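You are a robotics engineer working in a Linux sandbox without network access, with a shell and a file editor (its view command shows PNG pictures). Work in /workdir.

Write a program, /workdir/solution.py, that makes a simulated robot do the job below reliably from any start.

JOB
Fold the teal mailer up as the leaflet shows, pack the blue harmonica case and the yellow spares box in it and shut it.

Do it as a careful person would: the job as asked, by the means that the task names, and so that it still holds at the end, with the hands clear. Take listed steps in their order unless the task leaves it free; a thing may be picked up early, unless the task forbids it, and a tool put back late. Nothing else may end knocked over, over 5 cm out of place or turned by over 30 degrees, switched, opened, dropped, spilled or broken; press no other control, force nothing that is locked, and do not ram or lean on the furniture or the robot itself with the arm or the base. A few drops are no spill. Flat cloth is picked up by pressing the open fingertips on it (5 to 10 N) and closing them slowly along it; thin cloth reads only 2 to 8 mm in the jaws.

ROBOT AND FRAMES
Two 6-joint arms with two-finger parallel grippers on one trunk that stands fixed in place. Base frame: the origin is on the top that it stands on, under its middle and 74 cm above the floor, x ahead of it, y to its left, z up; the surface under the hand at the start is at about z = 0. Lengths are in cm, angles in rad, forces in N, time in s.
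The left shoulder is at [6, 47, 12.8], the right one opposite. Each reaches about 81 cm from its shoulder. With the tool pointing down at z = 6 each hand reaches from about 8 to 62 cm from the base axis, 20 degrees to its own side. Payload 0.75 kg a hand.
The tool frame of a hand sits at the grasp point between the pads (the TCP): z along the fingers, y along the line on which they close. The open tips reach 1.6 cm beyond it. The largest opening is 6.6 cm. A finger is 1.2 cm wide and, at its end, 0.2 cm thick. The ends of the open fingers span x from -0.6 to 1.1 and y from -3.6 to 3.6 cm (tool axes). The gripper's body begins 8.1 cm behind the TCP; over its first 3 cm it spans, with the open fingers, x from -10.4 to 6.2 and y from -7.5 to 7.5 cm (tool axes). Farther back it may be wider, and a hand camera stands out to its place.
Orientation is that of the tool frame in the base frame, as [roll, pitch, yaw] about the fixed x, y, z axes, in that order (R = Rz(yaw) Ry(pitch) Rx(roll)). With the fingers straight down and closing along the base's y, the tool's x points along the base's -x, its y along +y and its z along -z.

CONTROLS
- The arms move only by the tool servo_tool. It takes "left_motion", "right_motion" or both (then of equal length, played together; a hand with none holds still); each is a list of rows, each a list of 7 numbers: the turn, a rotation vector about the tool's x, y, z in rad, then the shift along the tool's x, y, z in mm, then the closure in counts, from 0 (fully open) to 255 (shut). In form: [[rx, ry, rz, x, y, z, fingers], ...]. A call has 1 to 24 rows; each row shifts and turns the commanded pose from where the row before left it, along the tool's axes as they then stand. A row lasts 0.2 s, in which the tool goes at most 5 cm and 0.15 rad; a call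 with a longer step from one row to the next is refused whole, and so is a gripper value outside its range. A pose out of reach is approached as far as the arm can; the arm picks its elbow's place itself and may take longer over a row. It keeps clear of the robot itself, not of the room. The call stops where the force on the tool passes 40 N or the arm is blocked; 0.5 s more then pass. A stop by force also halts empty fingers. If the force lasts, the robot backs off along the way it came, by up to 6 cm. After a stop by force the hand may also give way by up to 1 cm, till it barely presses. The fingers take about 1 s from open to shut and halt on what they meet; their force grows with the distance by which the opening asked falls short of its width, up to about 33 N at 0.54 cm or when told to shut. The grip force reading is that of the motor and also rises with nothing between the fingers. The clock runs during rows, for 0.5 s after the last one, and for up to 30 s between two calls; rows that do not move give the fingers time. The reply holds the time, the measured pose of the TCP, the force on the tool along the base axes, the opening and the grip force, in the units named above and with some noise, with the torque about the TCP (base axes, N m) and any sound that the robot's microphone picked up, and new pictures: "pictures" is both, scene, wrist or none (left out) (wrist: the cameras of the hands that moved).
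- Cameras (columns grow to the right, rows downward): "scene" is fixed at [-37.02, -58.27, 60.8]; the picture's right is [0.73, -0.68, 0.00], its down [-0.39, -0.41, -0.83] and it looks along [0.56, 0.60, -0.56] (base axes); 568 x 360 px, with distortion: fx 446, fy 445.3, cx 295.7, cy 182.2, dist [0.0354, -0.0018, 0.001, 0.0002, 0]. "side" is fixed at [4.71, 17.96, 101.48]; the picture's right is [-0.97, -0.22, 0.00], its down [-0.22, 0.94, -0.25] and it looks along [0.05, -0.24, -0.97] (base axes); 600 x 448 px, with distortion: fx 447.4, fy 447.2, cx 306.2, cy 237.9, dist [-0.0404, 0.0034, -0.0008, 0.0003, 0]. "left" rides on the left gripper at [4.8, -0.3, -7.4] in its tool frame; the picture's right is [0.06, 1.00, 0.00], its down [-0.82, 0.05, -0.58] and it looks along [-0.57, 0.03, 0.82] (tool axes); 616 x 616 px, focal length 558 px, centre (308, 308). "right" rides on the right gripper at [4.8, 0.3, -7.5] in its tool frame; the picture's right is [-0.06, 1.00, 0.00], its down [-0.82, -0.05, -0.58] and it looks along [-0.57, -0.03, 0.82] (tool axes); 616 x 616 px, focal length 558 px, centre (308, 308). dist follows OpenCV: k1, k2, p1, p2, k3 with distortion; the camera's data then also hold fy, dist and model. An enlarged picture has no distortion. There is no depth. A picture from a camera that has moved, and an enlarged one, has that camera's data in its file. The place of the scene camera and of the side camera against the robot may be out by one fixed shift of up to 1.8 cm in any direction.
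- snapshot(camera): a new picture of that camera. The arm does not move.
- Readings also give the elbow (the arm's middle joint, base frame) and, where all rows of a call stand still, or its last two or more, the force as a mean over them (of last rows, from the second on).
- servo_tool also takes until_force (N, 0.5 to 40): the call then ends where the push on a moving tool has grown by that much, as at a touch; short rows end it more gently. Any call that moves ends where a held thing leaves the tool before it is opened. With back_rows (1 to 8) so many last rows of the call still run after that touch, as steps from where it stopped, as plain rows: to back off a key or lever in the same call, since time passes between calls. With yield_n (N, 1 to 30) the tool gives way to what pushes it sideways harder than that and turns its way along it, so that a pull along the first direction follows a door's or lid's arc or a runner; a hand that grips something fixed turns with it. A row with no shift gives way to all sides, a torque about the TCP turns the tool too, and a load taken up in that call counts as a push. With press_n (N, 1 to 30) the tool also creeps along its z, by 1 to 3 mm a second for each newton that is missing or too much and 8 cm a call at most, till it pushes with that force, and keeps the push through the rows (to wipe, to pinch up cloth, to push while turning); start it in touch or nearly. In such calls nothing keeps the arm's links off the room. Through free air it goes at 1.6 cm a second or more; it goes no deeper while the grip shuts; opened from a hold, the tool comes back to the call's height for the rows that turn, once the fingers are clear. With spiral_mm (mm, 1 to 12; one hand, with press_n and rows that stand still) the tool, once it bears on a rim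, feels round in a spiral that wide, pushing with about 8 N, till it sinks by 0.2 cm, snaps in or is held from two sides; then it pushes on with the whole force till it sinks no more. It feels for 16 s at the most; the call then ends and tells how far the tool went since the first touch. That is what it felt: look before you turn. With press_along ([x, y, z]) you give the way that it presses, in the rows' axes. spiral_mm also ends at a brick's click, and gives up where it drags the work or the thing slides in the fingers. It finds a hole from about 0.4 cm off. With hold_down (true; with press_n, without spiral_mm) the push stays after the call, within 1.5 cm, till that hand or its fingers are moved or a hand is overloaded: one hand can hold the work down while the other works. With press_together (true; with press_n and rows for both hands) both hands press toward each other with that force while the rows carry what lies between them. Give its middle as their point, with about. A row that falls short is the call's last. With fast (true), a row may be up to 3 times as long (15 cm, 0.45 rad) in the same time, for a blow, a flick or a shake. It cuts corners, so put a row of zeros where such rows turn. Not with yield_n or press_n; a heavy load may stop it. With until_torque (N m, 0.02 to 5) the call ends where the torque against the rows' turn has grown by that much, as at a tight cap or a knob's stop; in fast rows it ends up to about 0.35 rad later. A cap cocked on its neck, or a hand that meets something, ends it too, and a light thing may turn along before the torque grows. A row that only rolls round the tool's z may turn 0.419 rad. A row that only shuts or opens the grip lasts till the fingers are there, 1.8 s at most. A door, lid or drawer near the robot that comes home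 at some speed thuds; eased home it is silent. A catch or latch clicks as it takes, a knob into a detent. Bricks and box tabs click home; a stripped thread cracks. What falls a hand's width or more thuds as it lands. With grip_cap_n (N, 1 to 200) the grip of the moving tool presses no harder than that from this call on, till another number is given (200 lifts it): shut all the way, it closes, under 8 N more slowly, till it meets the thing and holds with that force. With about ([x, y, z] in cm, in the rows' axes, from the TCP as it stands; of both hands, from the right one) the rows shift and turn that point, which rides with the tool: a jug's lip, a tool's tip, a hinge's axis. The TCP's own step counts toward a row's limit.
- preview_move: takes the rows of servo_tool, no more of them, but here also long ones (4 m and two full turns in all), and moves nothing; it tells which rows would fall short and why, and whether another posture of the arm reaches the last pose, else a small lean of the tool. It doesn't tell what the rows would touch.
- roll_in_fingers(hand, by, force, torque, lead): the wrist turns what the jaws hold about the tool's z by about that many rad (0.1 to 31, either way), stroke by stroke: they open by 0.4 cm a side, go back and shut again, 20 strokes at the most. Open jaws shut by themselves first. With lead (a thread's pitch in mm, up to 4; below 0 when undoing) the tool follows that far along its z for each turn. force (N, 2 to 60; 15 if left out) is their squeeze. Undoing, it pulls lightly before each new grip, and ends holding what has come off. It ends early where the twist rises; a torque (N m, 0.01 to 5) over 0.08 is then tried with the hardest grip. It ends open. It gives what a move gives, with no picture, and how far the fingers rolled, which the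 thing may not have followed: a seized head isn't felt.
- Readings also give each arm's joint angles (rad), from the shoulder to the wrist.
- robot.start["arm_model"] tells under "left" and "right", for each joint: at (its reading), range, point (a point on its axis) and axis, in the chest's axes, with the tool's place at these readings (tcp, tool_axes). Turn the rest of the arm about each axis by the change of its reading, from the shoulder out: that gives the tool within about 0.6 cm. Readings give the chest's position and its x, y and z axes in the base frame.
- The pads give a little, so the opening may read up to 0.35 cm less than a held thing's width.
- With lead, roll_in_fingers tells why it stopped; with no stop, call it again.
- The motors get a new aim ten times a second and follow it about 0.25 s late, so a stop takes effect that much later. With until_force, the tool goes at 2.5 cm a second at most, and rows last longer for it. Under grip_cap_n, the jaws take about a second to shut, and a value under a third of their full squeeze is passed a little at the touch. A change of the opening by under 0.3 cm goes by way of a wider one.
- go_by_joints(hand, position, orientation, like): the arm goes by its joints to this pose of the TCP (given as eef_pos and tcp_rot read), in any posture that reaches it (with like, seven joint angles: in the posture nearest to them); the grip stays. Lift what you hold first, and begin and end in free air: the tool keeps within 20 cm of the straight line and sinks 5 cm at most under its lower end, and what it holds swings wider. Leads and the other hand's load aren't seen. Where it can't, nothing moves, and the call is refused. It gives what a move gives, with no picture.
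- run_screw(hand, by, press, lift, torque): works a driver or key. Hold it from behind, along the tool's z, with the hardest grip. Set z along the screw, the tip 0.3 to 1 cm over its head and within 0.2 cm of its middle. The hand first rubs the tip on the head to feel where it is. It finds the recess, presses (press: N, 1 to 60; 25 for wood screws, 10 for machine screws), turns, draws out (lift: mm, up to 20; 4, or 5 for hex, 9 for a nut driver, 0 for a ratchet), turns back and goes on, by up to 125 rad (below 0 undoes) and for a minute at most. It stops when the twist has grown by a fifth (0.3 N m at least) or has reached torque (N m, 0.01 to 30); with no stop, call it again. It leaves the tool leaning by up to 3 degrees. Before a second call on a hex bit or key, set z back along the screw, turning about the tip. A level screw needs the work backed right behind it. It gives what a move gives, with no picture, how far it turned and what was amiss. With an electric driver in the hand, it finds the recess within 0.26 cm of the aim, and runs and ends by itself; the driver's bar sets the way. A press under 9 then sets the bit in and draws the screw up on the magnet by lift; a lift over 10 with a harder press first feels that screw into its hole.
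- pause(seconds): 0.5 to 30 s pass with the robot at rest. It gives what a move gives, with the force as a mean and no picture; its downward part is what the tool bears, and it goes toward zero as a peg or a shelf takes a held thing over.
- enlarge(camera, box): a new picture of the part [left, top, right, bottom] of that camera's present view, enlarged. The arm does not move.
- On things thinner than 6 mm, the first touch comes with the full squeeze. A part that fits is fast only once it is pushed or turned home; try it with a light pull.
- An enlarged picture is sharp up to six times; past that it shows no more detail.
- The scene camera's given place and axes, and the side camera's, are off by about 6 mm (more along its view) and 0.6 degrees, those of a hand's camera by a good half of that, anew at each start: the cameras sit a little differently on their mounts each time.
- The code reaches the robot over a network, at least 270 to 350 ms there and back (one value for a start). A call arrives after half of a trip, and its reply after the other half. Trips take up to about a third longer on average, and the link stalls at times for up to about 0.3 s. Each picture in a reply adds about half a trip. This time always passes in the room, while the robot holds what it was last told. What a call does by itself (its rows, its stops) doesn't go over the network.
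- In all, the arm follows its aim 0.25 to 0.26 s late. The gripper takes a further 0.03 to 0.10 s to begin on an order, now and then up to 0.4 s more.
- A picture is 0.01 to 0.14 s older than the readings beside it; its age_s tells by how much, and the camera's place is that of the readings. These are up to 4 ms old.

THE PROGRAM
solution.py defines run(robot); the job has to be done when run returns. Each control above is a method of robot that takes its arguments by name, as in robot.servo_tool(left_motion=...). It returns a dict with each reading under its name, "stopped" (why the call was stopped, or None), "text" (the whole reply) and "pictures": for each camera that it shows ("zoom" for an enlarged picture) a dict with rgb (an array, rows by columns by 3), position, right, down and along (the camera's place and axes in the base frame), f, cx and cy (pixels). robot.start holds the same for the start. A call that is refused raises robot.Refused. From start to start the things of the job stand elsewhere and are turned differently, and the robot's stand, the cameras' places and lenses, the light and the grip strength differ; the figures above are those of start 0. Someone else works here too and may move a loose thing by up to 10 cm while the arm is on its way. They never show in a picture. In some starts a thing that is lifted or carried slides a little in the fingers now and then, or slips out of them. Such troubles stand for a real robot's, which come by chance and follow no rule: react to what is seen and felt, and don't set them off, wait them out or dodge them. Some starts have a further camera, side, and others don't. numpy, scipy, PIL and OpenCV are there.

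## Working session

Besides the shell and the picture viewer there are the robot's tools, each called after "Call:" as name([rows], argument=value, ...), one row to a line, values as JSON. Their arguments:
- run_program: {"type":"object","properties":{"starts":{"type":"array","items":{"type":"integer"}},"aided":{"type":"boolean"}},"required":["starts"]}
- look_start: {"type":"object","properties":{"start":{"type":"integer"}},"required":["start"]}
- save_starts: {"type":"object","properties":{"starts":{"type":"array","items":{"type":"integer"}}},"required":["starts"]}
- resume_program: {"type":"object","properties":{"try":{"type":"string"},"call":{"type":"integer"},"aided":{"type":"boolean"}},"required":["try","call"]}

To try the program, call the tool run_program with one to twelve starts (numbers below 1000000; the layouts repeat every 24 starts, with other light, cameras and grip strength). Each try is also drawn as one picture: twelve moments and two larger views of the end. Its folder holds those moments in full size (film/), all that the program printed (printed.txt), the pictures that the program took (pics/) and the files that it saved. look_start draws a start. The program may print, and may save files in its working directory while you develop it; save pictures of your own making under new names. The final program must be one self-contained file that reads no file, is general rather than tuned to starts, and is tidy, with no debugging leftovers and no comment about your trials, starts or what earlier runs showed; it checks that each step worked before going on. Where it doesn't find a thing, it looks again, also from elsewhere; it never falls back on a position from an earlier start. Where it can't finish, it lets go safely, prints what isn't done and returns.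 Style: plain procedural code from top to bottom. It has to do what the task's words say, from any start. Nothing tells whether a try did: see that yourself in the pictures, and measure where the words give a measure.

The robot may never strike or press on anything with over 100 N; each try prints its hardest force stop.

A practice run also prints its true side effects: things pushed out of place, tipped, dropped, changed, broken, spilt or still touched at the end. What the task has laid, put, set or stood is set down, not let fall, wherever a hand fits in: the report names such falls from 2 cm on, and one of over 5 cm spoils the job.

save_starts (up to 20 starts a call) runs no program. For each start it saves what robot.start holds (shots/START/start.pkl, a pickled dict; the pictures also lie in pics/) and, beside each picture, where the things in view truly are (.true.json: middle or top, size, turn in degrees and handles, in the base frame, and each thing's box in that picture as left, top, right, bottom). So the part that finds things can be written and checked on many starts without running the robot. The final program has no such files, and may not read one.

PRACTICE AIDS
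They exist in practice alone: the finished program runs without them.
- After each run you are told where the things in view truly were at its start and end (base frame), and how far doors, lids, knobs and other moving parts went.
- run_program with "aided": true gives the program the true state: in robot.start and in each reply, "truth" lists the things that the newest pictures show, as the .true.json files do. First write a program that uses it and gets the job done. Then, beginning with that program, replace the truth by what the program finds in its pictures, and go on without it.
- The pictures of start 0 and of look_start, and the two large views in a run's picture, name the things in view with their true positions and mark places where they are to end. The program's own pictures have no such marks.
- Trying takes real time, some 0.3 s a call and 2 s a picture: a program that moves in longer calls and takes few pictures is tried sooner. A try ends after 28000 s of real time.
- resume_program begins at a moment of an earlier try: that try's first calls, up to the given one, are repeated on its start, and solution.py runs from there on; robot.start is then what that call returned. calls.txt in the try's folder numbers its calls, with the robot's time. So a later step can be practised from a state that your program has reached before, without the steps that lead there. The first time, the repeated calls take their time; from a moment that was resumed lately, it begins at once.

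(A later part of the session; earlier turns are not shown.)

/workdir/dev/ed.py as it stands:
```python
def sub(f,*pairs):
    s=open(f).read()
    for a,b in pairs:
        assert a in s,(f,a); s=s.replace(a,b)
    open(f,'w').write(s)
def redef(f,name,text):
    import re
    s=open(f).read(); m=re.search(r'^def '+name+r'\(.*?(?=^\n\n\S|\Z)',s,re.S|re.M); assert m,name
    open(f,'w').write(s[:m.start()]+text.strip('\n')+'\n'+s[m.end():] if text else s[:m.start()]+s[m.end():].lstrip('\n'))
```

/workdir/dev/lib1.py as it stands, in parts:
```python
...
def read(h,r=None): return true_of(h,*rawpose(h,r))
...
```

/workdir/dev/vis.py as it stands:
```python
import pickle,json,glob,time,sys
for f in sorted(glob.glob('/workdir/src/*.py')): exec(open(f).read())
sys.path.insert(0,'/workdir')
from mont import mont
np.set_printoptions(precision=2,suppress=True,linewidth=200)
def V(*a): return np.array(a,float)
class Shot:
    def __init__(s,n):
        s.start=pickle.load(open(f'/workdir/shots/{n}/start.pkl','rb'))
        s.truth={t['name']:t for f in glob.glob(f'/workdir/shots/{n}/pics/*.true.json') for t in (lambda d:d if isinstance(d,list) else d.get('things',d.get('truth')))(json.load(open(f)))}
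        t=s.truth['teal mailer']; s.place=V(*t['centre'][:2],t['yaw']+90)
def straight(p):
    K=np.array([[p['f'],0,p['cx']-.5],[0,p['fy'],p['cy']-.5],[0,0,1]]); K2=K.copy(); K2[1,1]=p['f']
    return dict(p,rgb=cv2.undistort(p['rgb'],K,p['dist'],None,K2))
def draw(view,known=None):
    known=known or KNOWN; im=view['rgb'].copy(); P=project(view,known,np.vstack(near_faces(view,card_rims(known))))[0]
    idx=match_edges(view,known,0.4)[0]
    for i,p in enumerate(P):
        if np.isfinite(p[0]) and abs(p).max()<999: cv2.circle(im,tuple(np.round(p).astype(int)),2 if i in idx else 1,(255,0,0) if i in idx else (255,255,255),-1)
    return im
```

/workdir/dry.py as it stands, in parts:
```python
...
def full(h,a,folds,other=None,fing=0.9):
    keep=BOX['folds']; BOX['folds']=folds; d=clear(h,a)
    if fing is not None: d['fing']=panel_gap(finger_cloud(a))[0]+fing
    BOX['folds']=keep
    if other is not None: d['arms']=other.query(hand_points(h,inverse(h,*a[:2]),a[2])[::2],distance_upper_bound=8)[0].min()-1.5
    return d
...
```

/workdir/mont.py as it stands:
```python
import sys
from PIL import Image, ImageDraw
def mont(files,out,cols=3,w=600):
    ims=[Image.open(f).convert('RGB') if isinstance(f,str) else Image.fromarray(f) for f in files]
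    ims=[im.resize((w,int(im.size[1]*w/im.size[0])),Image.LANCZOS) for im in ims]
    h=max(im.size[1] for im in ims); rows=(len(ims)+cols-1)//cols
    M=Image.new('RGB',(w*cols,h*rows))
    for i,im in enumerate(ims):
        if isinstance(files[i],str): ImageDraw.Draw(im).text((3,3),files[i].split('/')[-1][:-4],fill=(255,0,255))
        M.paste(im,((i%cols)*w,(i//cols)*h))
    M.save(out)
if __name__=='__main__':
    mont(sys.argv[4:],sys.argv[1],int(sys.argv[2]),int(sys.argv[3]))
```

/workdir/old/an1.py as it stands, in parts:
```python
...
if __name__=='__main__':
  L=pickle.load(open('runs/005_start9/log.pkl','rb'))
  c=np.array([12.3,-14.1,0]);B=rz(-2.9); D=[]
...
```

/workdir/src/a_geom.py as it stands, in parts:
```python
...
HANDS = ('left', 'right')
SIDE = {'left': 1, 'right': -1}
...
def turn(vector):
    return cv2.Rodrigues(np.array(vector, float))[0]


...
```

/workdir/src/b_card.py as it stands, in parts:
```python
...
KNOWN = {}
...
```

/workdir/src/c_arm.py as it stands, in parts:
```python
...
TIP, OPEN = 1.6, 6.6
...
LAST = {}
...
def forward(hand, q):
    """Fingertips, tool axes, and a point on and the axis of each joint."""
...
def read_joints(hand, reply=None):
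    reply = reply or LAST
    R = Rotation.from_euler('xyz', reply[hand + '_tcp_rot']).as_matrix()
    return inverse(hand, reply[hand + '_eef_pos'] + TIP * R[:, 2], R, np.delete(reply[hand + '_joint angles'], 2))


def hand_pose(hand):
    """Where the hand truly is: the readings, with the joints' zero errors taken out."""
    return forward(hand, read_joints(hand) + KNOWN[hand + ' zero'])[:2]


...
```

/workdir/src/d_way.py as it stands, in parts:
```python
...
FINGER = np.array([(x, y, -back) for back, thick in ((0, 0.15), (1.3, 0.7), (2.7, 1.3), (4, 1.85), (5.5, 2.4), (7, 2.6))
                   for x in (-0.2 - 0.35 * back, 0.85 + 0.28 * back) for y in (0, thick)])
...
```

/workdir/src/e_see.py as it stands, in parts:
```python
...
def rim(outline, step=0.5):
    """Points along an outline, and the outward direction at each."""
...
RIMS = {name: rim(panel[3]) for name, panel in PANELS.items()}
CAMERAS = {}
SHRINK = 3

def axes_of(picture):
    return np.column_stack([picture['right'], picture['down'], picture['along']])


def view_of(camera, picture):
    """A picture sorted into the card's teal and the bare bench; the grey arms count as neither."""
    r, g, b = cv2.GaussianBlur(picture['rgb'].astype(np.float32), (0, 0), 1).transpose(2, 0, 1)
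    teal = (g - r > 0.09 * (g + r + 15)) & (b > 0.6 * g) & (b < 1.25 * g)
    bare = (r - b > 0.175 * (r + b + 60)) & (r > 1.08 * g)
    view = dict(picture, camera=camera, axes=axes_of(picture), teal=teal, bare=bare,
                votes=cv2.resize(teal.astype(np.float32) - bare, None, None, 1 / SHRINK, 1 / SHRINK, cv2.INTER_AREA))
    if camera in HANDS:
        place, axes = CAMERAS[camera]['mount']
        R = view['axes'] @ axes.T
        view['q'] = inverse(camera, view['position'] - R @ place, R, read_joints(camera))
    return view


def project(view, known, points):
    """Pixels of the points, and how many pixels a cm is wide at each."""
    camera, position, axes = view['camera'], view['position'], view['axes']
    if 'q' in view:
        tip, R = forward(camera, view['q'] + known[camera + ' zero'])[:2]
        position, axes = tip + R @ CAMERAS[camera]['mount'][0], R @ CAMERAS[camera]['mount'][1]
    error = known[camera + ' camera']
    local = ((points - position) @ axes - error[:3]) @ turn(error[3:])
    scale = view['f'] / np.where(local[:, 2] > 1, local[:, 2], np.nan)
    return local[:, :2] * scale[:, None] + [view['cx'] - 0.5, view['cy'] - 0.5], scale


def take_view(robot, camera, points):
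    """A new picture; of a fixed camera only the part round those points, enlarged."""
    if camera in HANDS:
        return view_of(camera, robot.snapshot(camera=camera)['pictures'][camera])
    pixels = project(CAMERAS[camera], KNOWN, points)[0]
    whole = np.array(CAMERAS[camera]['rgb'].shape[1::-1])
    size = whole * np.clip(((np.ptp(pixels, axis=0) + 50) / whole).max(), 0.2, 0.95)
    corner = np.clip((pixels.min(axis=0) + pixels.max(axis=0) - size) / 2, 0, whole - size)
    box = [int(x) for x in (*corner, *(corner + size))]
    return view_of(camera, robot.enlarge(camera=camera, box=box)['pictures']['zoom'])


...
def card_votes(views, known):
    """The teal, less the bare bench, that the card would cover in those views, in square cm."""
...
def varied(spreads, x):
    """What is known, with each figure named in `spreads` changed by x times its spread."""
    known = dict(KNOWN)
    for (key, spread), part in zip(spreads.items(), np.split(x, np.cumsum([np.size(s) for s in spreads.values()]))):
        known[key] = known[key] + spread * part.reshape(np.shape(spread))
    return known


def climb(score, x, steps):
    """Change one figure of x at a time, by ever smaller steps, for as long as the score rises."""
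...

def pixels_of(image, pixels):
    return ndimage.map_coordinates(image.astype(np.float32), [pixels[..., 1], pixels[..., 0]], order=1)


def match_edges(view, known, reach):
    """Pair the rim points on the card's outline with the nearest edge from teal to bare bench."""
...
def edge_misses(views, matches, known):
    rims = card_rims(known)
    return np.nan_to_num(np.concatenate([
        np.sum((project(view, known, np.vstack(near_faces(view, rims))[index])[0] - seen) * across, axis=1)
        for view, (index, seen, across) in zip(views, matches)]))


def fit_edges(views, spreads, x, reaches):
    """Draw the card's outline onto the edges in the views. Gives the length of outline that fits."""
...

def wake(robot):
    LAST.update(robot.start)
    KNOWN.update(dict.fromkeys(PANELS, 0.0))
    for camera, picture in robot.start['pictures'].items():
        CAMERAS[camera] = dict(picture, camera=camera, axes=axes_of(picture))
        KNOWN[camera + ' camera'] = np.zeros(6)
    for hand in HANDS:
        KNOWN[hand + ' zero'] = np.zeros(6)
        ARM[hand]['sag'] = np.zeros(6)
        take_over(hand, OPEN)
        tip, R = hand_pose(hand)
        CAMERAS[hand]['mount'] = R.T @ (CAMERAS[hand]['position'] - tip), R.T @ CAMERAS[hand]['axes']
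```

View /workdir/v/a.png

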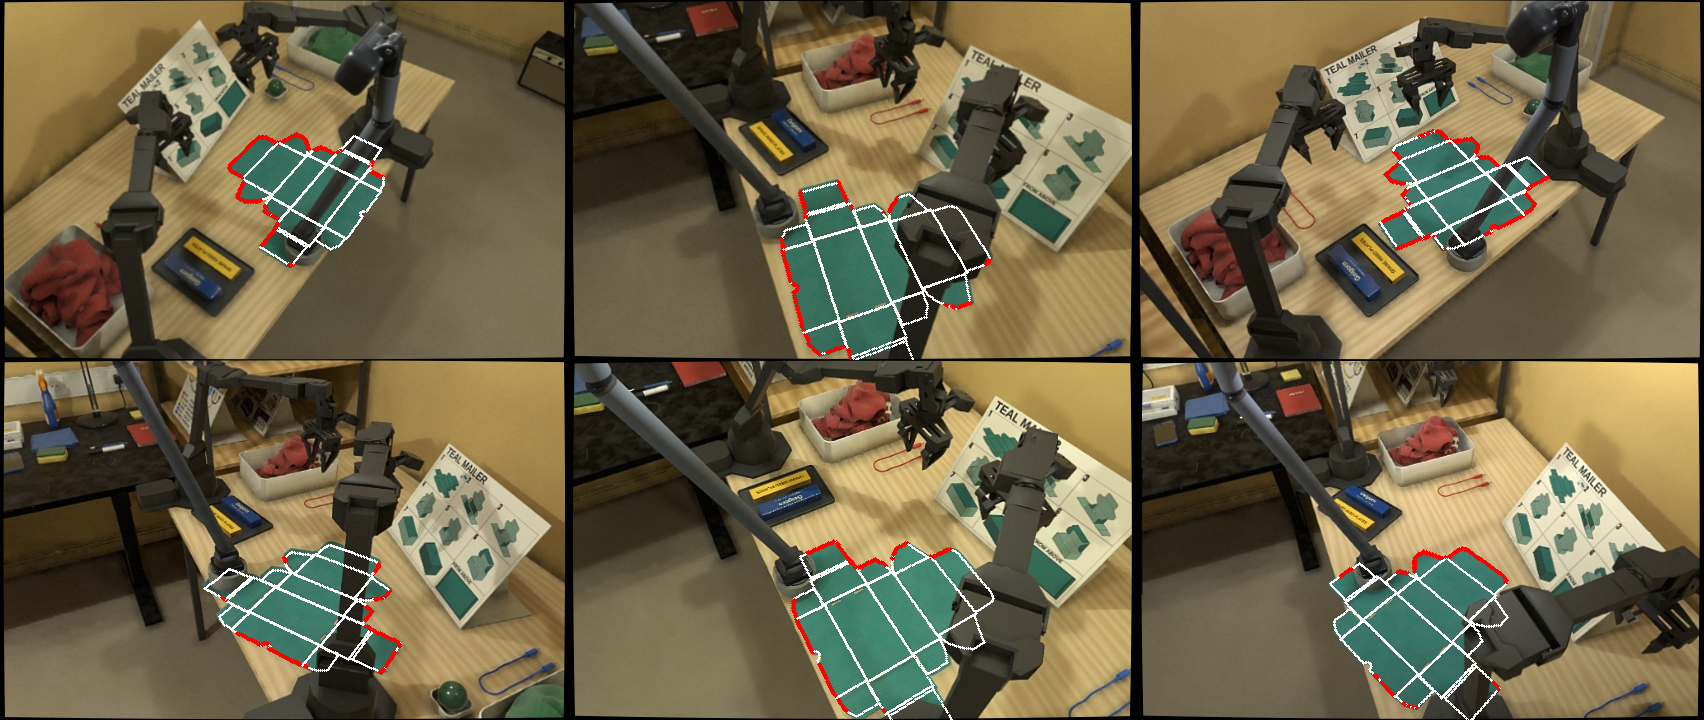

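```bash
cd /workdir && cat > /tmp/s.py <<'E'
exec(open('dev/vis.py').read())
L=pickle.load(open('runs/005_start9/log.pkl','rb'))
s=Shot(9); rng=np.random.default_rng(0)
for trial in range(4):
    wake(s); t0=time.time()
    views=[view_of(c,straight(s.start['pictures'][c])) for c in ('scene','side')]
    for e in L:
        if e['tag']=='calpic':
            LAST.update(e['r']); h=list(e['r']['pictures'])[0]; views.append(view_of(h,e['r']['pictures'][h]))
            if trial==0: print(h,np.degrees(views[-1]['q']).round(),np.abs(views[-1]['q']-read_joints(h)).max().round(4))
    KNOWN['place']=s.place+rng.normal(size=3)*[3,3,1.5]; print(KNOWN['place'])
    sp={'place':V(3,3,3),**{h+' zero':np.full(6,0.025) for h in HANDS}}
    x,b=climb(lambda x:card_votes(views[2:],varied(sp,x))-5*x@x,np.zeros(15),(1,.5,.25)); t1=time.time()
    k=varied(sp,x); print(k['place'],*[np.degrees(k[h+' zero']) for h in HANDS])
    sp.update({c+' camera':np.repeat((0.3,0.006) if c in HANDS else (1.3,0.01),3) for c in CAMERAS})
    q=fit_edges(views,sp,np.r_[x,np.zeros(24)],(2,2,1.5,1,0.7,0.5,0.3,0.3))
    print(q,KNOWN['place'],*[np.degrees(KNOWN[h+' zero']) for h in HANDS],t1-t0,time.time()-t1)
    print(*[KNOWN[c+' camera']*[1,1,1,57,57,57] for c in CAMERAS])
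for v in views:
    m=edge_misses([v],[match_edges(v,KNOWN,0.4)],KNOWN); print(v['camera'],len(m),np.median(m).round(3),np.median(abs(m)).round(3),end='; ')
mont([draw(v) for v in views[:12]],'v/a.png',6,310)
E
python3 - < /tmp/s.py
```

```text
left [ 76.  30.  49.   5.  82. 166.] 0.0035
left [ 74.  23.  78.   6.  62. 162.] 0.0034
left [ 70.   3. 103.  25.  35. 144.] 0.008
left [ 77.  -3. 113.  20.  28. 113.] 0.0076
left [ 54.   8.  99.  39.  42. 161.] 0.0061
left [ 55.  12.  91.  28.  47. 175.] 0.0045
left [100. -10. 138. -29.  16. 119.] 0.0053
left [ 91. -12. 143.  25.   9.  66.] 0.0031
left [ 91. -12. 144.  34.   6.  57.] 0.0259
left [ 95.   7. 104.  -2.  58.  79.] 0.0027
left [ 95.   7. 104.  -2.  58.  79.] 0.003
left [ 72.  -8. 106.   3.  74.  55.] 0.0015
right [ 69.  -4.  97.   7.  68. 157.] 0.0043
right [ 67.  -6. 116.   9.  53. 152.] 0.0029
right [ 55. -26. 131.  36.  43. 125.] 0.0057
right [ 64. -34. 140.  31.  37.  95.] 0.0066
right [ 33. -13. 123.  48.  52. 138.] 0.0029
right [ 42.  -2. 105.  22.  57. 175.] 0.0024
right [105. -35. 146. -15.  44. 116.] 0.0025
right [  0.  -9. 162.  66.  84.  -2.] 0.0036
right [ 18.  -6. 141.  55.  86.  11.] 0.0029
right [  2.  -9. 164.  69.  84.  -2.] 0.0071
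right [ 81. -10. 123.  47.  36.  76.] 0.0037
right [ 46. -32. 148.  54.  59.  45.] 0.0024
[ 12.68 -14.5   -2.04]
[ 12.68 -14.5   -2.04] [ 0.36 -0.36  0.   -1.43  0.    1.79] [-0.72  0.    0.72 -0.36  0.72 -2.86]
(np.float64(1495.0), 1539.0) [ 11.82 -14.04  -3.06] [ 1.09  0.11 -0.12 -2.09  0.31  1.92] [-0.06  0.14  0.14 -0.18  1.13 -1.88] 3.793236017227173 2.282694101333618
[ 0.13 -0.   -0.39  0.2   0.13 -0.08] [-0.04  0.25  0.59 -0.05 -0.02 -0.14] [ 0.15  0.1  -0.3   0.08  0.03 -0.14] [-0.12  0.12  0.73 -0.06 -0.09 -0.07]
[ 12.61 -15.71  -2.46]
[ 12.61 -12.71  -3.21] [-0.72 -1.07  1.43 -1.07  0.72  0.36] [ 0.    0.    0.    0.36  0.   -2.51]
(np.float64(1495.0), 1539.5) [ 11.82 -14.04  -3.06] [ 1.09  0.11 -0.12 -2.09  0.31  1.92] [-0.06  0.14  0.14 -0.17  1.13 -1.88] 3.499316453933716 2.245274543762207
[ 0.13 -0.   -0.38  0.2   0.13 -0.09] [-0.04  0.25  0.59 -0.05 -0.02 -0.14] [ 0.15  0.1  -0.3   0.08  0.03 -0.13] [-0.12  0.12  0.73 -0.06 -0.09 -0.07]
[ 16.21 -11.26  -4.06]
[ 13.21 -14.26  -1.06] [ 0.   -0.72  0.36 -1.79  0.    2.51] [-0.72  1.07  0.   -0.36  0.36 -3.22]
(np.float64(1496.0), 1539.5) [ 11.83 -14.03  -3.06] [ 1.08  0.11 -0.12 -2.09  0.31  1.92] [-0.06  0.15  0.13 -0.18  1.13 -1.88] 4.093915224075317 2.3572330474853516
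[ 0.13  0.   -0.38  0.2   0.13 -0.08] [-0.04  0.25  0.59 -0.05 -0.02 -0.14] [ 0.15  0.1  -0.3   0.08  0.03 -0.13] [-0.12  0.12  0.73 -0.05 -0.09 -0.07]
[  8.5  -15.97  -2.94]
[ 11.5  -12.97  -3.69] [ 0.36 -0.72  0.72 -1.43  1.43  1.07] [ 0.72  0.36  0.    0.    0.72 -1.43]
(np.float64(1496.0), 1539.0) [ 11.82 -14.04  -3.06] [ 1.1   0.11 -0.12 -2.09  0.31  1.93] [-0.05  0.14  0.14 -0.17  1.13 -1.87] 2.9399845600128174 2.293396234512329
[ 0.14 -0.   -0.38  0.2   0.13 -0.08] [-0.04  0.25  0.6  -0.06 -0.02 -0.14] [ 0.15  0.1  -0.3   0.08  0.03 -0.14] [-0.13  0.12  0.72 -0.06 -0.09 -0.07]
scene 272 0.05 0.07; side 196 -0.01 0.04; left 100 0.01 0.01; left 69 -0.03 0.05; left 84 -0.01 0.03; left 108 0.01 0.03; left 104 -0.02 0.03; left 111 -0.01 0.03; left 157 -0.01 0.03; left 160 -0.01 0.03; left 162 -0.01 0.03; left 149 -0.01 0.03; left 152 -0.01 0.03; left 112 -0.05 0.05; right 118 0.01 0.03; right 65 -0.01 0.03; right 73 0.01 0.03; right 82 -0.01 0.03; right 140 -0.01 0.03; right 116 -0.01 0.03; right 149 0.01 0.03; right 110 0.01 0.03; right 93 -0.01 0.03; right 105 0.01 0.03; right 85 0.01 0.03; right 20 -0.01 0.01; 
```

```bash
cd /workdir && cat > /tmp/s.py <<'E'
exec(open('dev/vis.py').read())
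D=[]
for n in (0,1,2,9,13,22):
    s=Shot(n); wake(s)
    for h in HANDS:
        p,R=CAMERAS[h]['mount']; print(n,h,p,np.degrees(Rotation.from_matrix(R).as_rotvec()),LAST[h+'_width'],CAMERAS[h]['f'])
        v=view_of(h,s.start['pictures'][h]); tip,Rt=forward(h,v['q'])[:2]; im=np.clip((v['rgb']/255.)**0.6*255,0,255).astype(np.uint8)
        for sg in (1,-1):
            for q in project(v,KNOWN,tip+((FINGER+[0,3.3,0])*[1,sg,1])@Rt.T)[0]:
                if np.isfinite(q[0]): cv2.circle(im,tuple(np.round(q).astype(int)),3,(255,0,0),-1)
        D.append(im[120:])
mont(D,'v/a.png',4,450)
E
python3 - < /tmp/s.py
```

```text
0 left [ 4.78 -0.3  -9.09] [-28.12 -26.5   83.65] 6.61 558.0
0 right [ 4.78  0.24 -9.12] [-26.91 -28.59  90.2 ] 6.61 558.0
1 left [ 4.8 -0.3 -9.1] [-28.05 -26.54  83.72] 6.6 558.0
1 right [ 4.79  0.25 -9.11] [-26.84 -28.65  90.3 ] 6.6 558.0
2 left [ 4.78 -0.3  -9.1 ] [-28.03 -26.42  83.56] 6.6 558.0
2 right [ 4.77  0.3  -9.12] [-26.75 -28.44  90.24] 6.6 558.0
9 left [ 4.8  -0.27 -9.12] [-28.02 -26.32  83.79] 6.61 558.0
9 right [ 4.83  0.31 -9.14] [-26.86 -28.48  90.26] 6.61 558.0
13 left [ 4.81 -0.32 -9.13] [-28.09 -26.66  83.69] 6.59 558.0
13 right [ 4.85  0.26 -9.11] [-26.81 -28.72  90.23] 6.59 558.0
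22 left [ 4.83 -0.29 -9.11] [-27.98 -26.47  83.68] 6.59 558.0
22 right [ 4.78  0.28 -9.08] [-26.72 -28.59  90.24] 6.59 558.0
```

View /workdir/v/a.png

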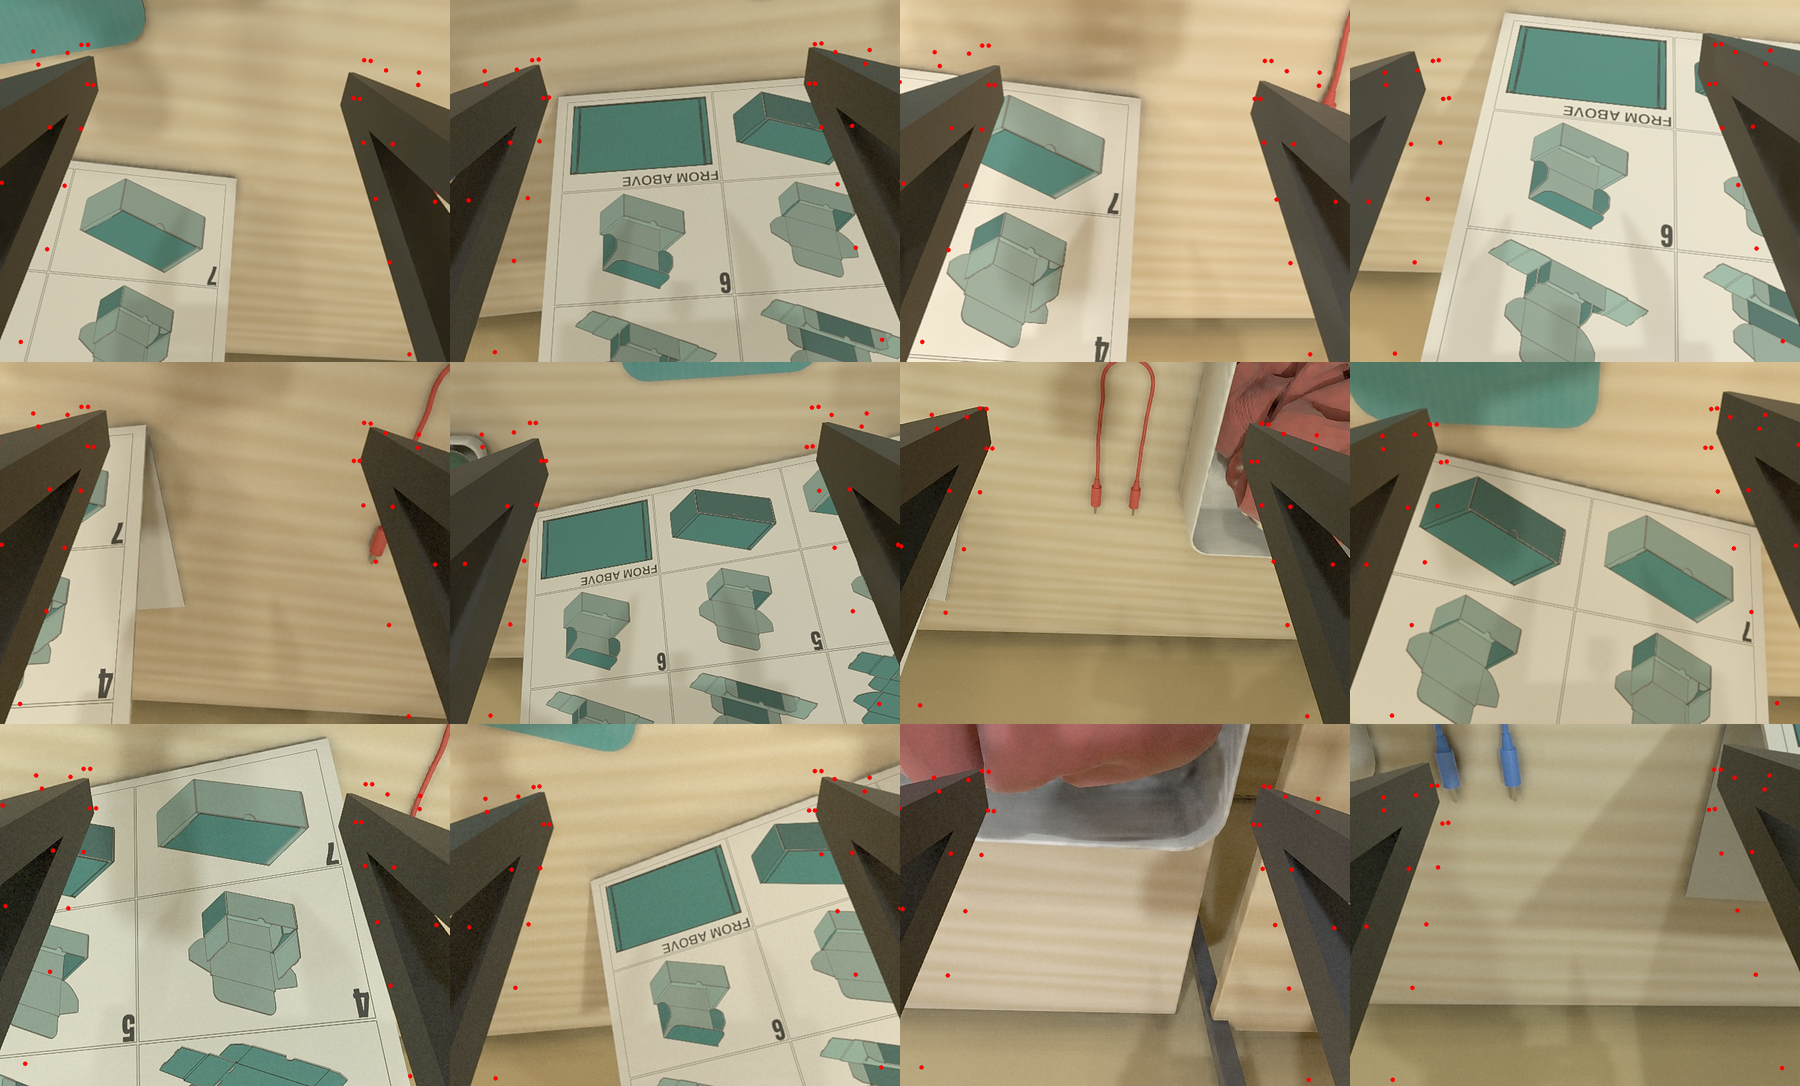

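```bash
cd /workdir && cat > /tmp/s.py <<'E'
exec(open('dev/vis.py').read())
L=pickle.load(open('runs/005_start9/log.pkl','rb'))
s=Shot(9); wake(s)
for h in HANDS:
    M=[]
    for e in L:
        if e['tag']=='calpic' and h in e['r']['pictures']:
            r=e['r']; p=r['pictures'][h]; R=Rotation.from_euler('xyz',r[h+'_tcp_rot']).as_matrix(); tip=r[h+'_eef_pos']+TIP*R[:,2]
            t2,R2=forward(h,np.delete(r[h+'_joint angles'],2))[:2]
            M.append(np.r_[R.T@(p['position']-tip),np.degrees(Rotation.from_matrix(R.T@axes_of(p)).as_rotvec()),R2.T@(p['position']-t2),np.degrees(Rotation.from_matrix(R2.T@axes_of(p)).as_rotvec())])
    print(h,np.mean(M,0),np.std(M,0))
S=[Shot(n) for n in range(24)]
MT={}
for h in HANDS:
    M=[]
    for s in S: wake(s); p,R=CAMERAS[h]['mount']; M.append(np.r_[p,Rotation.from_matrix(R).as_rotvec()])
    MT[h]=np.mean(M,0); print(h,MT[h].round(4).tolist(),np.std(M,0)*[1,1,1,57,57,57],np.degrees(Rotation.from_rotvec(MT[h][3:]).as_euler('ZYZ')))
def pad(sh,d):
    x0,x1,k0,k1,z=sh
    P,N=rim([(x0,z),(x1,z),(x1+k1*5.5,z-5.5),(x0-k0*5.5,z-5.5)],0.1); ok=P[:,1]>z-5.4; P=P[ok]+d*N[ok]
    return np.vstack([np.c_[P[:,0],np.full(len(P),y),P[:,1]] for y in (3.3,-3.3)])
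def contrast(I,h,t,sh,d):
    out=[]
    for dd in (d,-d):
        l=(pad(sh,dd)-MT[h][:3])@turn(MT[h][3:])-t; q=558*l[:,:2]/l[:,2:]+307.5
        out.append(ndimage.map_coordinates(I,[q[:,1],q[:,0]],order=1,cval=np.nan))
    return np.nanmean(np.minimum(out[0]-out[1],0.8))
sh=V(-0.2,0.85,0.35,0.28,0); T={}
IM={(i,h):cv2.GaussianBlur(np.log(s.start['pictures'][h]['rgb'][...,1]+10.),(0,0),1.5) for i,s in enumerate(S) for h in HANDS}
import functools
_p=pad; pad=lambda sh,d,c=functools.lru_cache(None)(lambda s,d:_p(s,d)):c(tuple(sh),d)
for it in range(3):
    for k,I in IM.items():
        t=np.zeros(3)
        for d in (0.6,0.25,0.1,0.04): t,b=climb(lambda t:contrast(I,k[1],t,sh,d)+contrast(I,k[1],t,sh,d/2),t,(d/2,d/4))
        T[k]=np.r_[t,b]
    A=np.array(list(T.values())); print(A.mean(0),A.std(0),A[:,3].min(),T[9,'left'],T[9,'right'])
    sh,b=climb(lambda s:np.mean([contrast(I,k[1],T[k][:3],s,0.05) for k,I in IM.items()]),sh,(0.03,0.01,0.004)); print(sh.round(3).tolist(),b)
print(np.mean([turn(MT[k[1]][3:])@t[:3] for k,t in T.items()],0))
E
python3 - < /tmp/s.py
```

```text
left [  4.8   -0.3   -9.12 -28.08 -26.42  83.67   4.79  -0.28  -9.18 -28.1  -26.45  83.6 ] [0.03 0.02 0.02 0.07 0.04 0.03 0.03 0.03 0.02 0.06 0.05 0.05]
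right [  4.84   0.28  -9.09 -26.88 -28.53  90.29   4.84   0.27  -9.11 -26.91 -28.57  90.33] [0.02 0.04 0.03 0.03 0.05 0.04 0.05 0.03 0.04 0.04 0.04 0.05]
left [4.8009, -0.2878, -9.1192, -0.49, -0.462, 1.4598] [0.02 0.02 0.01 0.08 0.08 0.07] [176.61  35.11 -90.02]
right [4.7922, 0.2771, -9.1196, -0.4687, -0.4982, 1.5745] [0.03 0.04 0.01 0.08 0.07 0.06] [-176.53   35.1   -90.03]
[ 0.03 -0.01  0.32  0.35] [0.19 0.23 0.47 0.07] 0.19085299135590622 [0.06 0.11 0.02 0.26] [0.   0.12 1.09 0.49]
[-0.258, 0.738, 0.186, 0.338, 0.016] 0.415793582825479
[0.01 0.05 0.21 0.93] [0.21 0.2  0.36 0.15] 0.49718543127892334 [ 0.2   0.16 -0.21  0.68] [0.03 0.23 0.8  1.11]
[-0.278, 0.72, 0.178, 0.338, 0.042] 0.6363801149596594
[0.   0.05 0.21 0.97] [0.2  0.18 0.37 0.15] 0.542900566389228 [ 0.2   0.2  -0.28  0.77] [0.03 0.25 0.78 1.12]
[-0.29, 0.71, 0.174, 0.338, 0.052] 0.6491651353650805
[-0.16  0.    0.15]
```

```bash
cd /workdir && python3 - <<'E'
exec(open('dev/ed.py').read())
f='src/e_see.py'
sub(f,("""        place, axes = CAMERAS[camera]['mount']
        R = view['axes'] @ axes.T
""","""        place, axes = MOUNT[camera]
        R = view['axes'] @ axes.T
"""),("CAMERAS = {}\n","""MOUNT = {hand: (np.array([4.8, -0.28 * s, -9.12]), Rotation.from_euler('ZYZ', [176.6 * s, 35.1, -90], True).as_matrix())
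         for hand, s in SIDE.items()}
PAD = rim([(-0.15, -0.05), (0.85, -0.05), (2.71, -5.55), (-1.12, -5.55)], 0.1)
CAMERAS = {}
"""),("""        tip, R = hand_pose(hand)
        CAMERAS[hand]['mount'] = R.T @ (CAMERAS[hand]['position'] - tip), R.T @ CAMERAS[hand]['axes']
""",""))
redef(f,'project','''
def project(view, known, points):
    """Pixels of the points, and how many pixels a cm is wide at each."""
    camera, pivot, axes, behind = view['camera'], view['position'], view['axes'], 0
    if camera in HANDS:
        pivot, R = forward(camera, view['q'] + known[camera + ' zero'])[:2]
        axes, behind = R @ MOUNT[camera][1], MOUNT[camera][0] @ MOUNT[camera][1]
    error = known[camera + ' camera']
    local = (points - pivot) @ (axes @ turn(error[3:])) - behind - error[:3]
    scale = view['f'] / np.where(local[:, 2] > 1, local[:, 2], np.nan)
    return local[:, :2] * scale[:, None] + [view['cx'] - 0.5, view['cy'] - 0.5], scale
''')
sub(f,("def wake(robot):",'''def fit_fingers(hand, views):
    """Where the hand's camera sits on its mount, from the dark outline of the open fingers."""
    light = cv2.GaussianBlur(np.mean([np.log(view['rgb'][..., 1] + 10.) for view in views], axis=0), (0, 0), 1.5)
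    place, axes = MOUNT[hand]

    def light_at(shift, gap):
        x, z = (PAD[0] + gap * PAD[1])[PAD[0][:, 1] > -5.4].T
        local = (np.vstack([np.c_[x, 0 * x + y, z] for y in (OPEN / 2, -OPEN / 2)]) - place) @ axes - shift
        return pixels_of(light, views[0]['f'] * local[:, :2] / local[:, 2:] + views[0]['cx'] - 0.5, np.nan)

    shift = np.zeros(3)
    for gap in (0.6, 0.25, 0.1, 0.04):
        contrast = lambda x: sum(np.nanmean(np.minimum(light_at(x, g) - light_at(x, -g), 0.8)) for g in (gap, gap / 2))
        shift = climb(contrast, shift, (gap / 2, gap / 4))[0]
    KNOWN[hand + ' camera'] = np.r_[shift, 0, 0, 0]


def wake(robot):'''),
("def pixels_of(image, pixels):","def pixels_of(image, pixels, outside=0):"),("order=1)","order=1, cval=outside)"))
E
cat > /tmp/s.py <<'E'
exec(open('dev/vis.py').read())
L=pickle.load(open('runs/005_start9/log.pkl','rb'))
print([(t['centre'],t['yaw']) for e in L if e['tag']=='calpic' for t in e['r'].get('truth',[]) if t['name']=='teal mailer'][::6])
s=Shot(9); wake(s)
views=[view_of(c,straight(s.start['pictures'][c])) for c in ('scene','side')]
for e in L:
    if e['tag']=='calpic':
        LAST.update(e['r']); h=list(e['r']['pictures'])[0]; views.append(view_of(h,e['r']['pictures'][h]))
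P0=project
def project(view,known,points):
    c=view['camera']
    if c in HANDS:
        p,R,pts,ax=forward(c,view['q']); tq=np.sum(np.cross(p-13*R[:,2]-pts,[0,0,-1])*ax,1)/30
        return P0(dict(view,q=view['q']+known[c+' flex']*tq,f=view['f']*(1+known[c+' f'])),known,points-known[c+' base'])
    return P0(view,known,points)
for extra in ({},{'flex':np.full(6,0.02)},{'base':np.full(3,0.5)},{'f':0.01},{'flex':np.full(6,0.02),'base':np.full(3,0.5),'f':0.01}):
    wake(s); KNOWN['place']=s.place
    for h in HANDS: fit_fingers(h,[v for v in views if v['camera']==h]); KNOWN.update({h+' flex':np.zeros(6),h+' base':np.zeros(3),h+' f':0.})
    if not extra: print(KNOWN['left camera'],KNOWN['right camera'])
    sp={'place':V(3,3,3),**{h+' zero':np.full(6,0.025) for h in HANDS},**{h+' '+k:v for h in HANDS for k,v in extra.items()}}
    sp.update({c+' camera':np.repeat((0.06,0.006) if c in HANDS else (1.3,0.01),3) for c in CAMERAS})
    q=fit_edges(views,sp,np.zeros(sum(map(np.size,sp.values()))),(2,2,1.5,1,0.7,0.5,0.3,0.3))
    m=edge_misses(views[2:],[match_edges(v,KNOWN,0.3) for v in views[2:]],KNOWN)
    print(list(extra),np.mean(np.minimum(abs(m),0.15)).round(4),KNOWN['place'])
    for h in HANDS: print('  ',np.degrees(KNOWN[h+' zero']),KNOWN[h+' camera']*[1,1,1,57,57,57],*[KNOWN[h+' '+k]*{'flex':57,'base':1,'f':100}[k] for k in extra])
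E
python3 - < /tmp/s.py
```

```text
[([12.3, -14.1, 0.2], -93.0), ([12.3, -14.1, 0.2], -93.0), ([12.3, -14.1, 0.2], -93.0), ([12.3, -14.1, 0.2], -93.0)]
[ 0.21  0.16 -0.53  0.    0.    0.  ] [0.   0.2  0.64 0.   0.   0.  ]
[] 0.0362 [ 11.84 -13.97  -3.16]
   [ 1.04  0.35 -0.26 -2.08  0.32  1.8 ] [ 0.21  0.17 -0.49  0.15  0.   -0.12]
   [-0.06  0.16  0.05 -0.17  1.17 -1.75] [-0.01  0.22  0.65 -0.1  -0.02 -0.13]
['flex'] 0.0344 [ 11.87 -13.99  -3.12]
   [ 1.    0.55 -0.54 -2.05  0.35  1.79] [ 0.21  0.17 -0.49  0.14 -0.02 -0.14] [ 0.   -0.13  0.22 -0.08 -0.21  0.  ]
   [-0.1   0.32  0.02 -0.2   1.14 -1.82] [-0.01  0.22  0.65 -0.1  -0.04 -0.16] [ 0.   -0.21  0.07 -0.24 -0.1   0.  ]
['base'] 0.0315 [ 11.93 -14.01  -3.11]
   [ 0.84  0.02 -0.07 -2.05  0.35  1.68] [ 0.21  0.19 -0.49  0.16  0.04 -0.09] [-0.05 -0.17 -0.16]
   [-0.18  0.01  0.23 -0.18  1.17 -1.87] [-0.02  0.22  0.64 -0.13 -0.06 -0.17] [ 0.07  0.11 -0.02]
['f'] 0.0349 [ 11.84 -13.99  -3.16]
   [ 1.04  0.24 -0.2  -2.09  0.29  1.79] [ 0.21  0.15 -0.51  0.13 -0.   -0.13] 0.39130120769767146
   [-0.08  0.11  0.07 -0.18  1.2  -1.74] [-0.01  0.21  0.64 -0.1  -0.02 -0.13] 0.17761493294431926
['flex', 'base', 'f'] 0.0293 [ 11.92 -14.01  -3.11]
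   [ 0.84 -0.14 -0.13 -2.04  0.34  1.68] [ 0.21  0.17 -0.52  0.14  0.02 -0.1 ] [ 0.   -0.01  0.16  0.41 -0.05  0.  ] [-0.05 -0.18 -0.18] 0.37454105109325314
   [-0.16  0.02  0.14 -0.2   1.12 -1.85] [-0.02  0.21  0.64 -0.08 -0.06 -0.17] [ 0.   -0.02  0.12  0.14  0.17  0.  ] [0.06 0.12 0.06] 0.13985029886550823
```

```bash
cd /workdir && sed -i "s/sp={'place':V(3,3,3)/sp={'place':V(.003,.003,3)/" /tmp/s.py && python3 - < /tmp/s.py; python3 - <<'E'
import pickle
s=pickle.load(open('/workdir/shots/9/start.pkl','rb')); print(s['arm_model']['left'],s['chest position'])
E
```

```text
[([12.3, -14.1, 0.2], -93.0), ([12.3, -14.1, 0.2], -93.0), ([12.3, -14.1, 0.2], -93.0), ([12.3, -14.1, 0.2], -93.0)]
[ 0.21  0.16 -0.53  0.    0.    0.  ] [0.   0.2  0.64 0.   0.   0.  ]
[] 0.0493 [ 12.3  -14.1   -2.86]
   [ 0.64  0.63 -0.59 -2.13  0.31  1.82] [ 0.21  0.18 -0.5   0.17  0.09 -0.06]
   [-0.6   0.41 -0.17 -0.24  1.22 -2.2 ] [-0.    0.22  0.65 -0.07 -0.33 -0.39]
['flex'] 0.0447 [ 12.3  -14.1   -3.03]
   [ 0.57  0.94 -0.6  -2.05  0.28  1.58] [ 0.22  0.19 -0.49  0.21  0.11 -0.03] [ 0.   -0.28 -0.01 -0.38  0.32  0.  ]
   [-0.62  0.78 -0.33 -0.27  1.26 -2.11] [ 0.    0.21  0.65 -0.06 -0.24 -0.32] [ 0.   -0.47  0.14  0.18  0.17  0.  ]
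['base'] 0.0316 [ 12.3  -14.1   -3.05]
   [ 0.74  0.02 -0.07 -2.05  0.35  1.66] [ 0.21  0.19 -0.49  0.17  0.05 -0.08] [ 0.23 -0.27 -0.17]
   [-0.16  0.03  0.21 -0.18  1.17 -1.89] [-0.02  0.22  0.64 -0.13 -0.08 -0.19] [ 0.44  0.02 -0.02]
['f'] 0.046 [ 12.3  -14.1   -2.82]
   [ 0.65  0.41 -0.46 -2.14  0.27  1.82] [ 0.22  0.16 -0.51  0.13  0.08 -0.07] 0.5987144306808203
   [-0.6   0.38 -0.21 -0.25  1.26 -2.18] [ 0.    0.21  0.64 -0.08 -0.35 -0.4 ] 0.25715105066152333
['flex', 'base', 'f'] 0.0297 [ 12.3  -14.1   -3.05]
   [ 0.74 -0.13 -0.11 -2.04  0.33  1.65] [ 0.21  0.17 -0.52  0.14  0.03 -0.09] [ 0.   -0.02  0.13  0.38  0.01  0.  ] [ 0.23 -0.28 -0.18] 0.4066175841705517
   [-0.15  0.04  0.13 -0.21  1.13 -1.88] [-0.02  0.22  0.64 -0.07 -0.08 -0.19] [ 0.   -0.02  0.12  0.13  0.19  0.  ] [0.44 0.02 0.06] 0.1326976098591746
{'at': [0.85434, -0.04398, 0.0, 1.34129, -0.00122, 1.85354, 0.85277], 'range': [[-3.05433, 3.05433], [-1.81514, 1.22173], [0.0, 0.0], [0.03491, 3.10669], [-3.05433, 3.05433], [-1.8326, 2.19911], [-3.05433, 3.05433]], 'point': [[6.0, 47.0, -4.8], [6.0, 47.0, 0.0], [6.0, 47.0, 0.0], [9.04, 43.51, 30.24], [21.69, 28.99, 35.64], [28.01, 21.72, 38.34], [27.96, 21.81, 27.87]], 'axis': [[0.0, 0.0, -1.0], [0.7541, 0.6567, 0.0], [0.0, 0.0, 0.0], [0.7541, 0.6567, 0.0], [-0.6323, 0.7261, -0.2701], [0.7539, 0.657, 0.0012], [0.0051, -0.0077, 1.0]], 'slides': [False, False, False, False, False, False, False], 'tcp': [27.92, 21.88, 18.37], 'tool_axes': [[-1.0, 0.0004, 0.0043], [0.0004, 1.0, 0.0077], [-0.0043, 0.0077, -1.0]]} [-0.01, -0.01, 12.8]
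```

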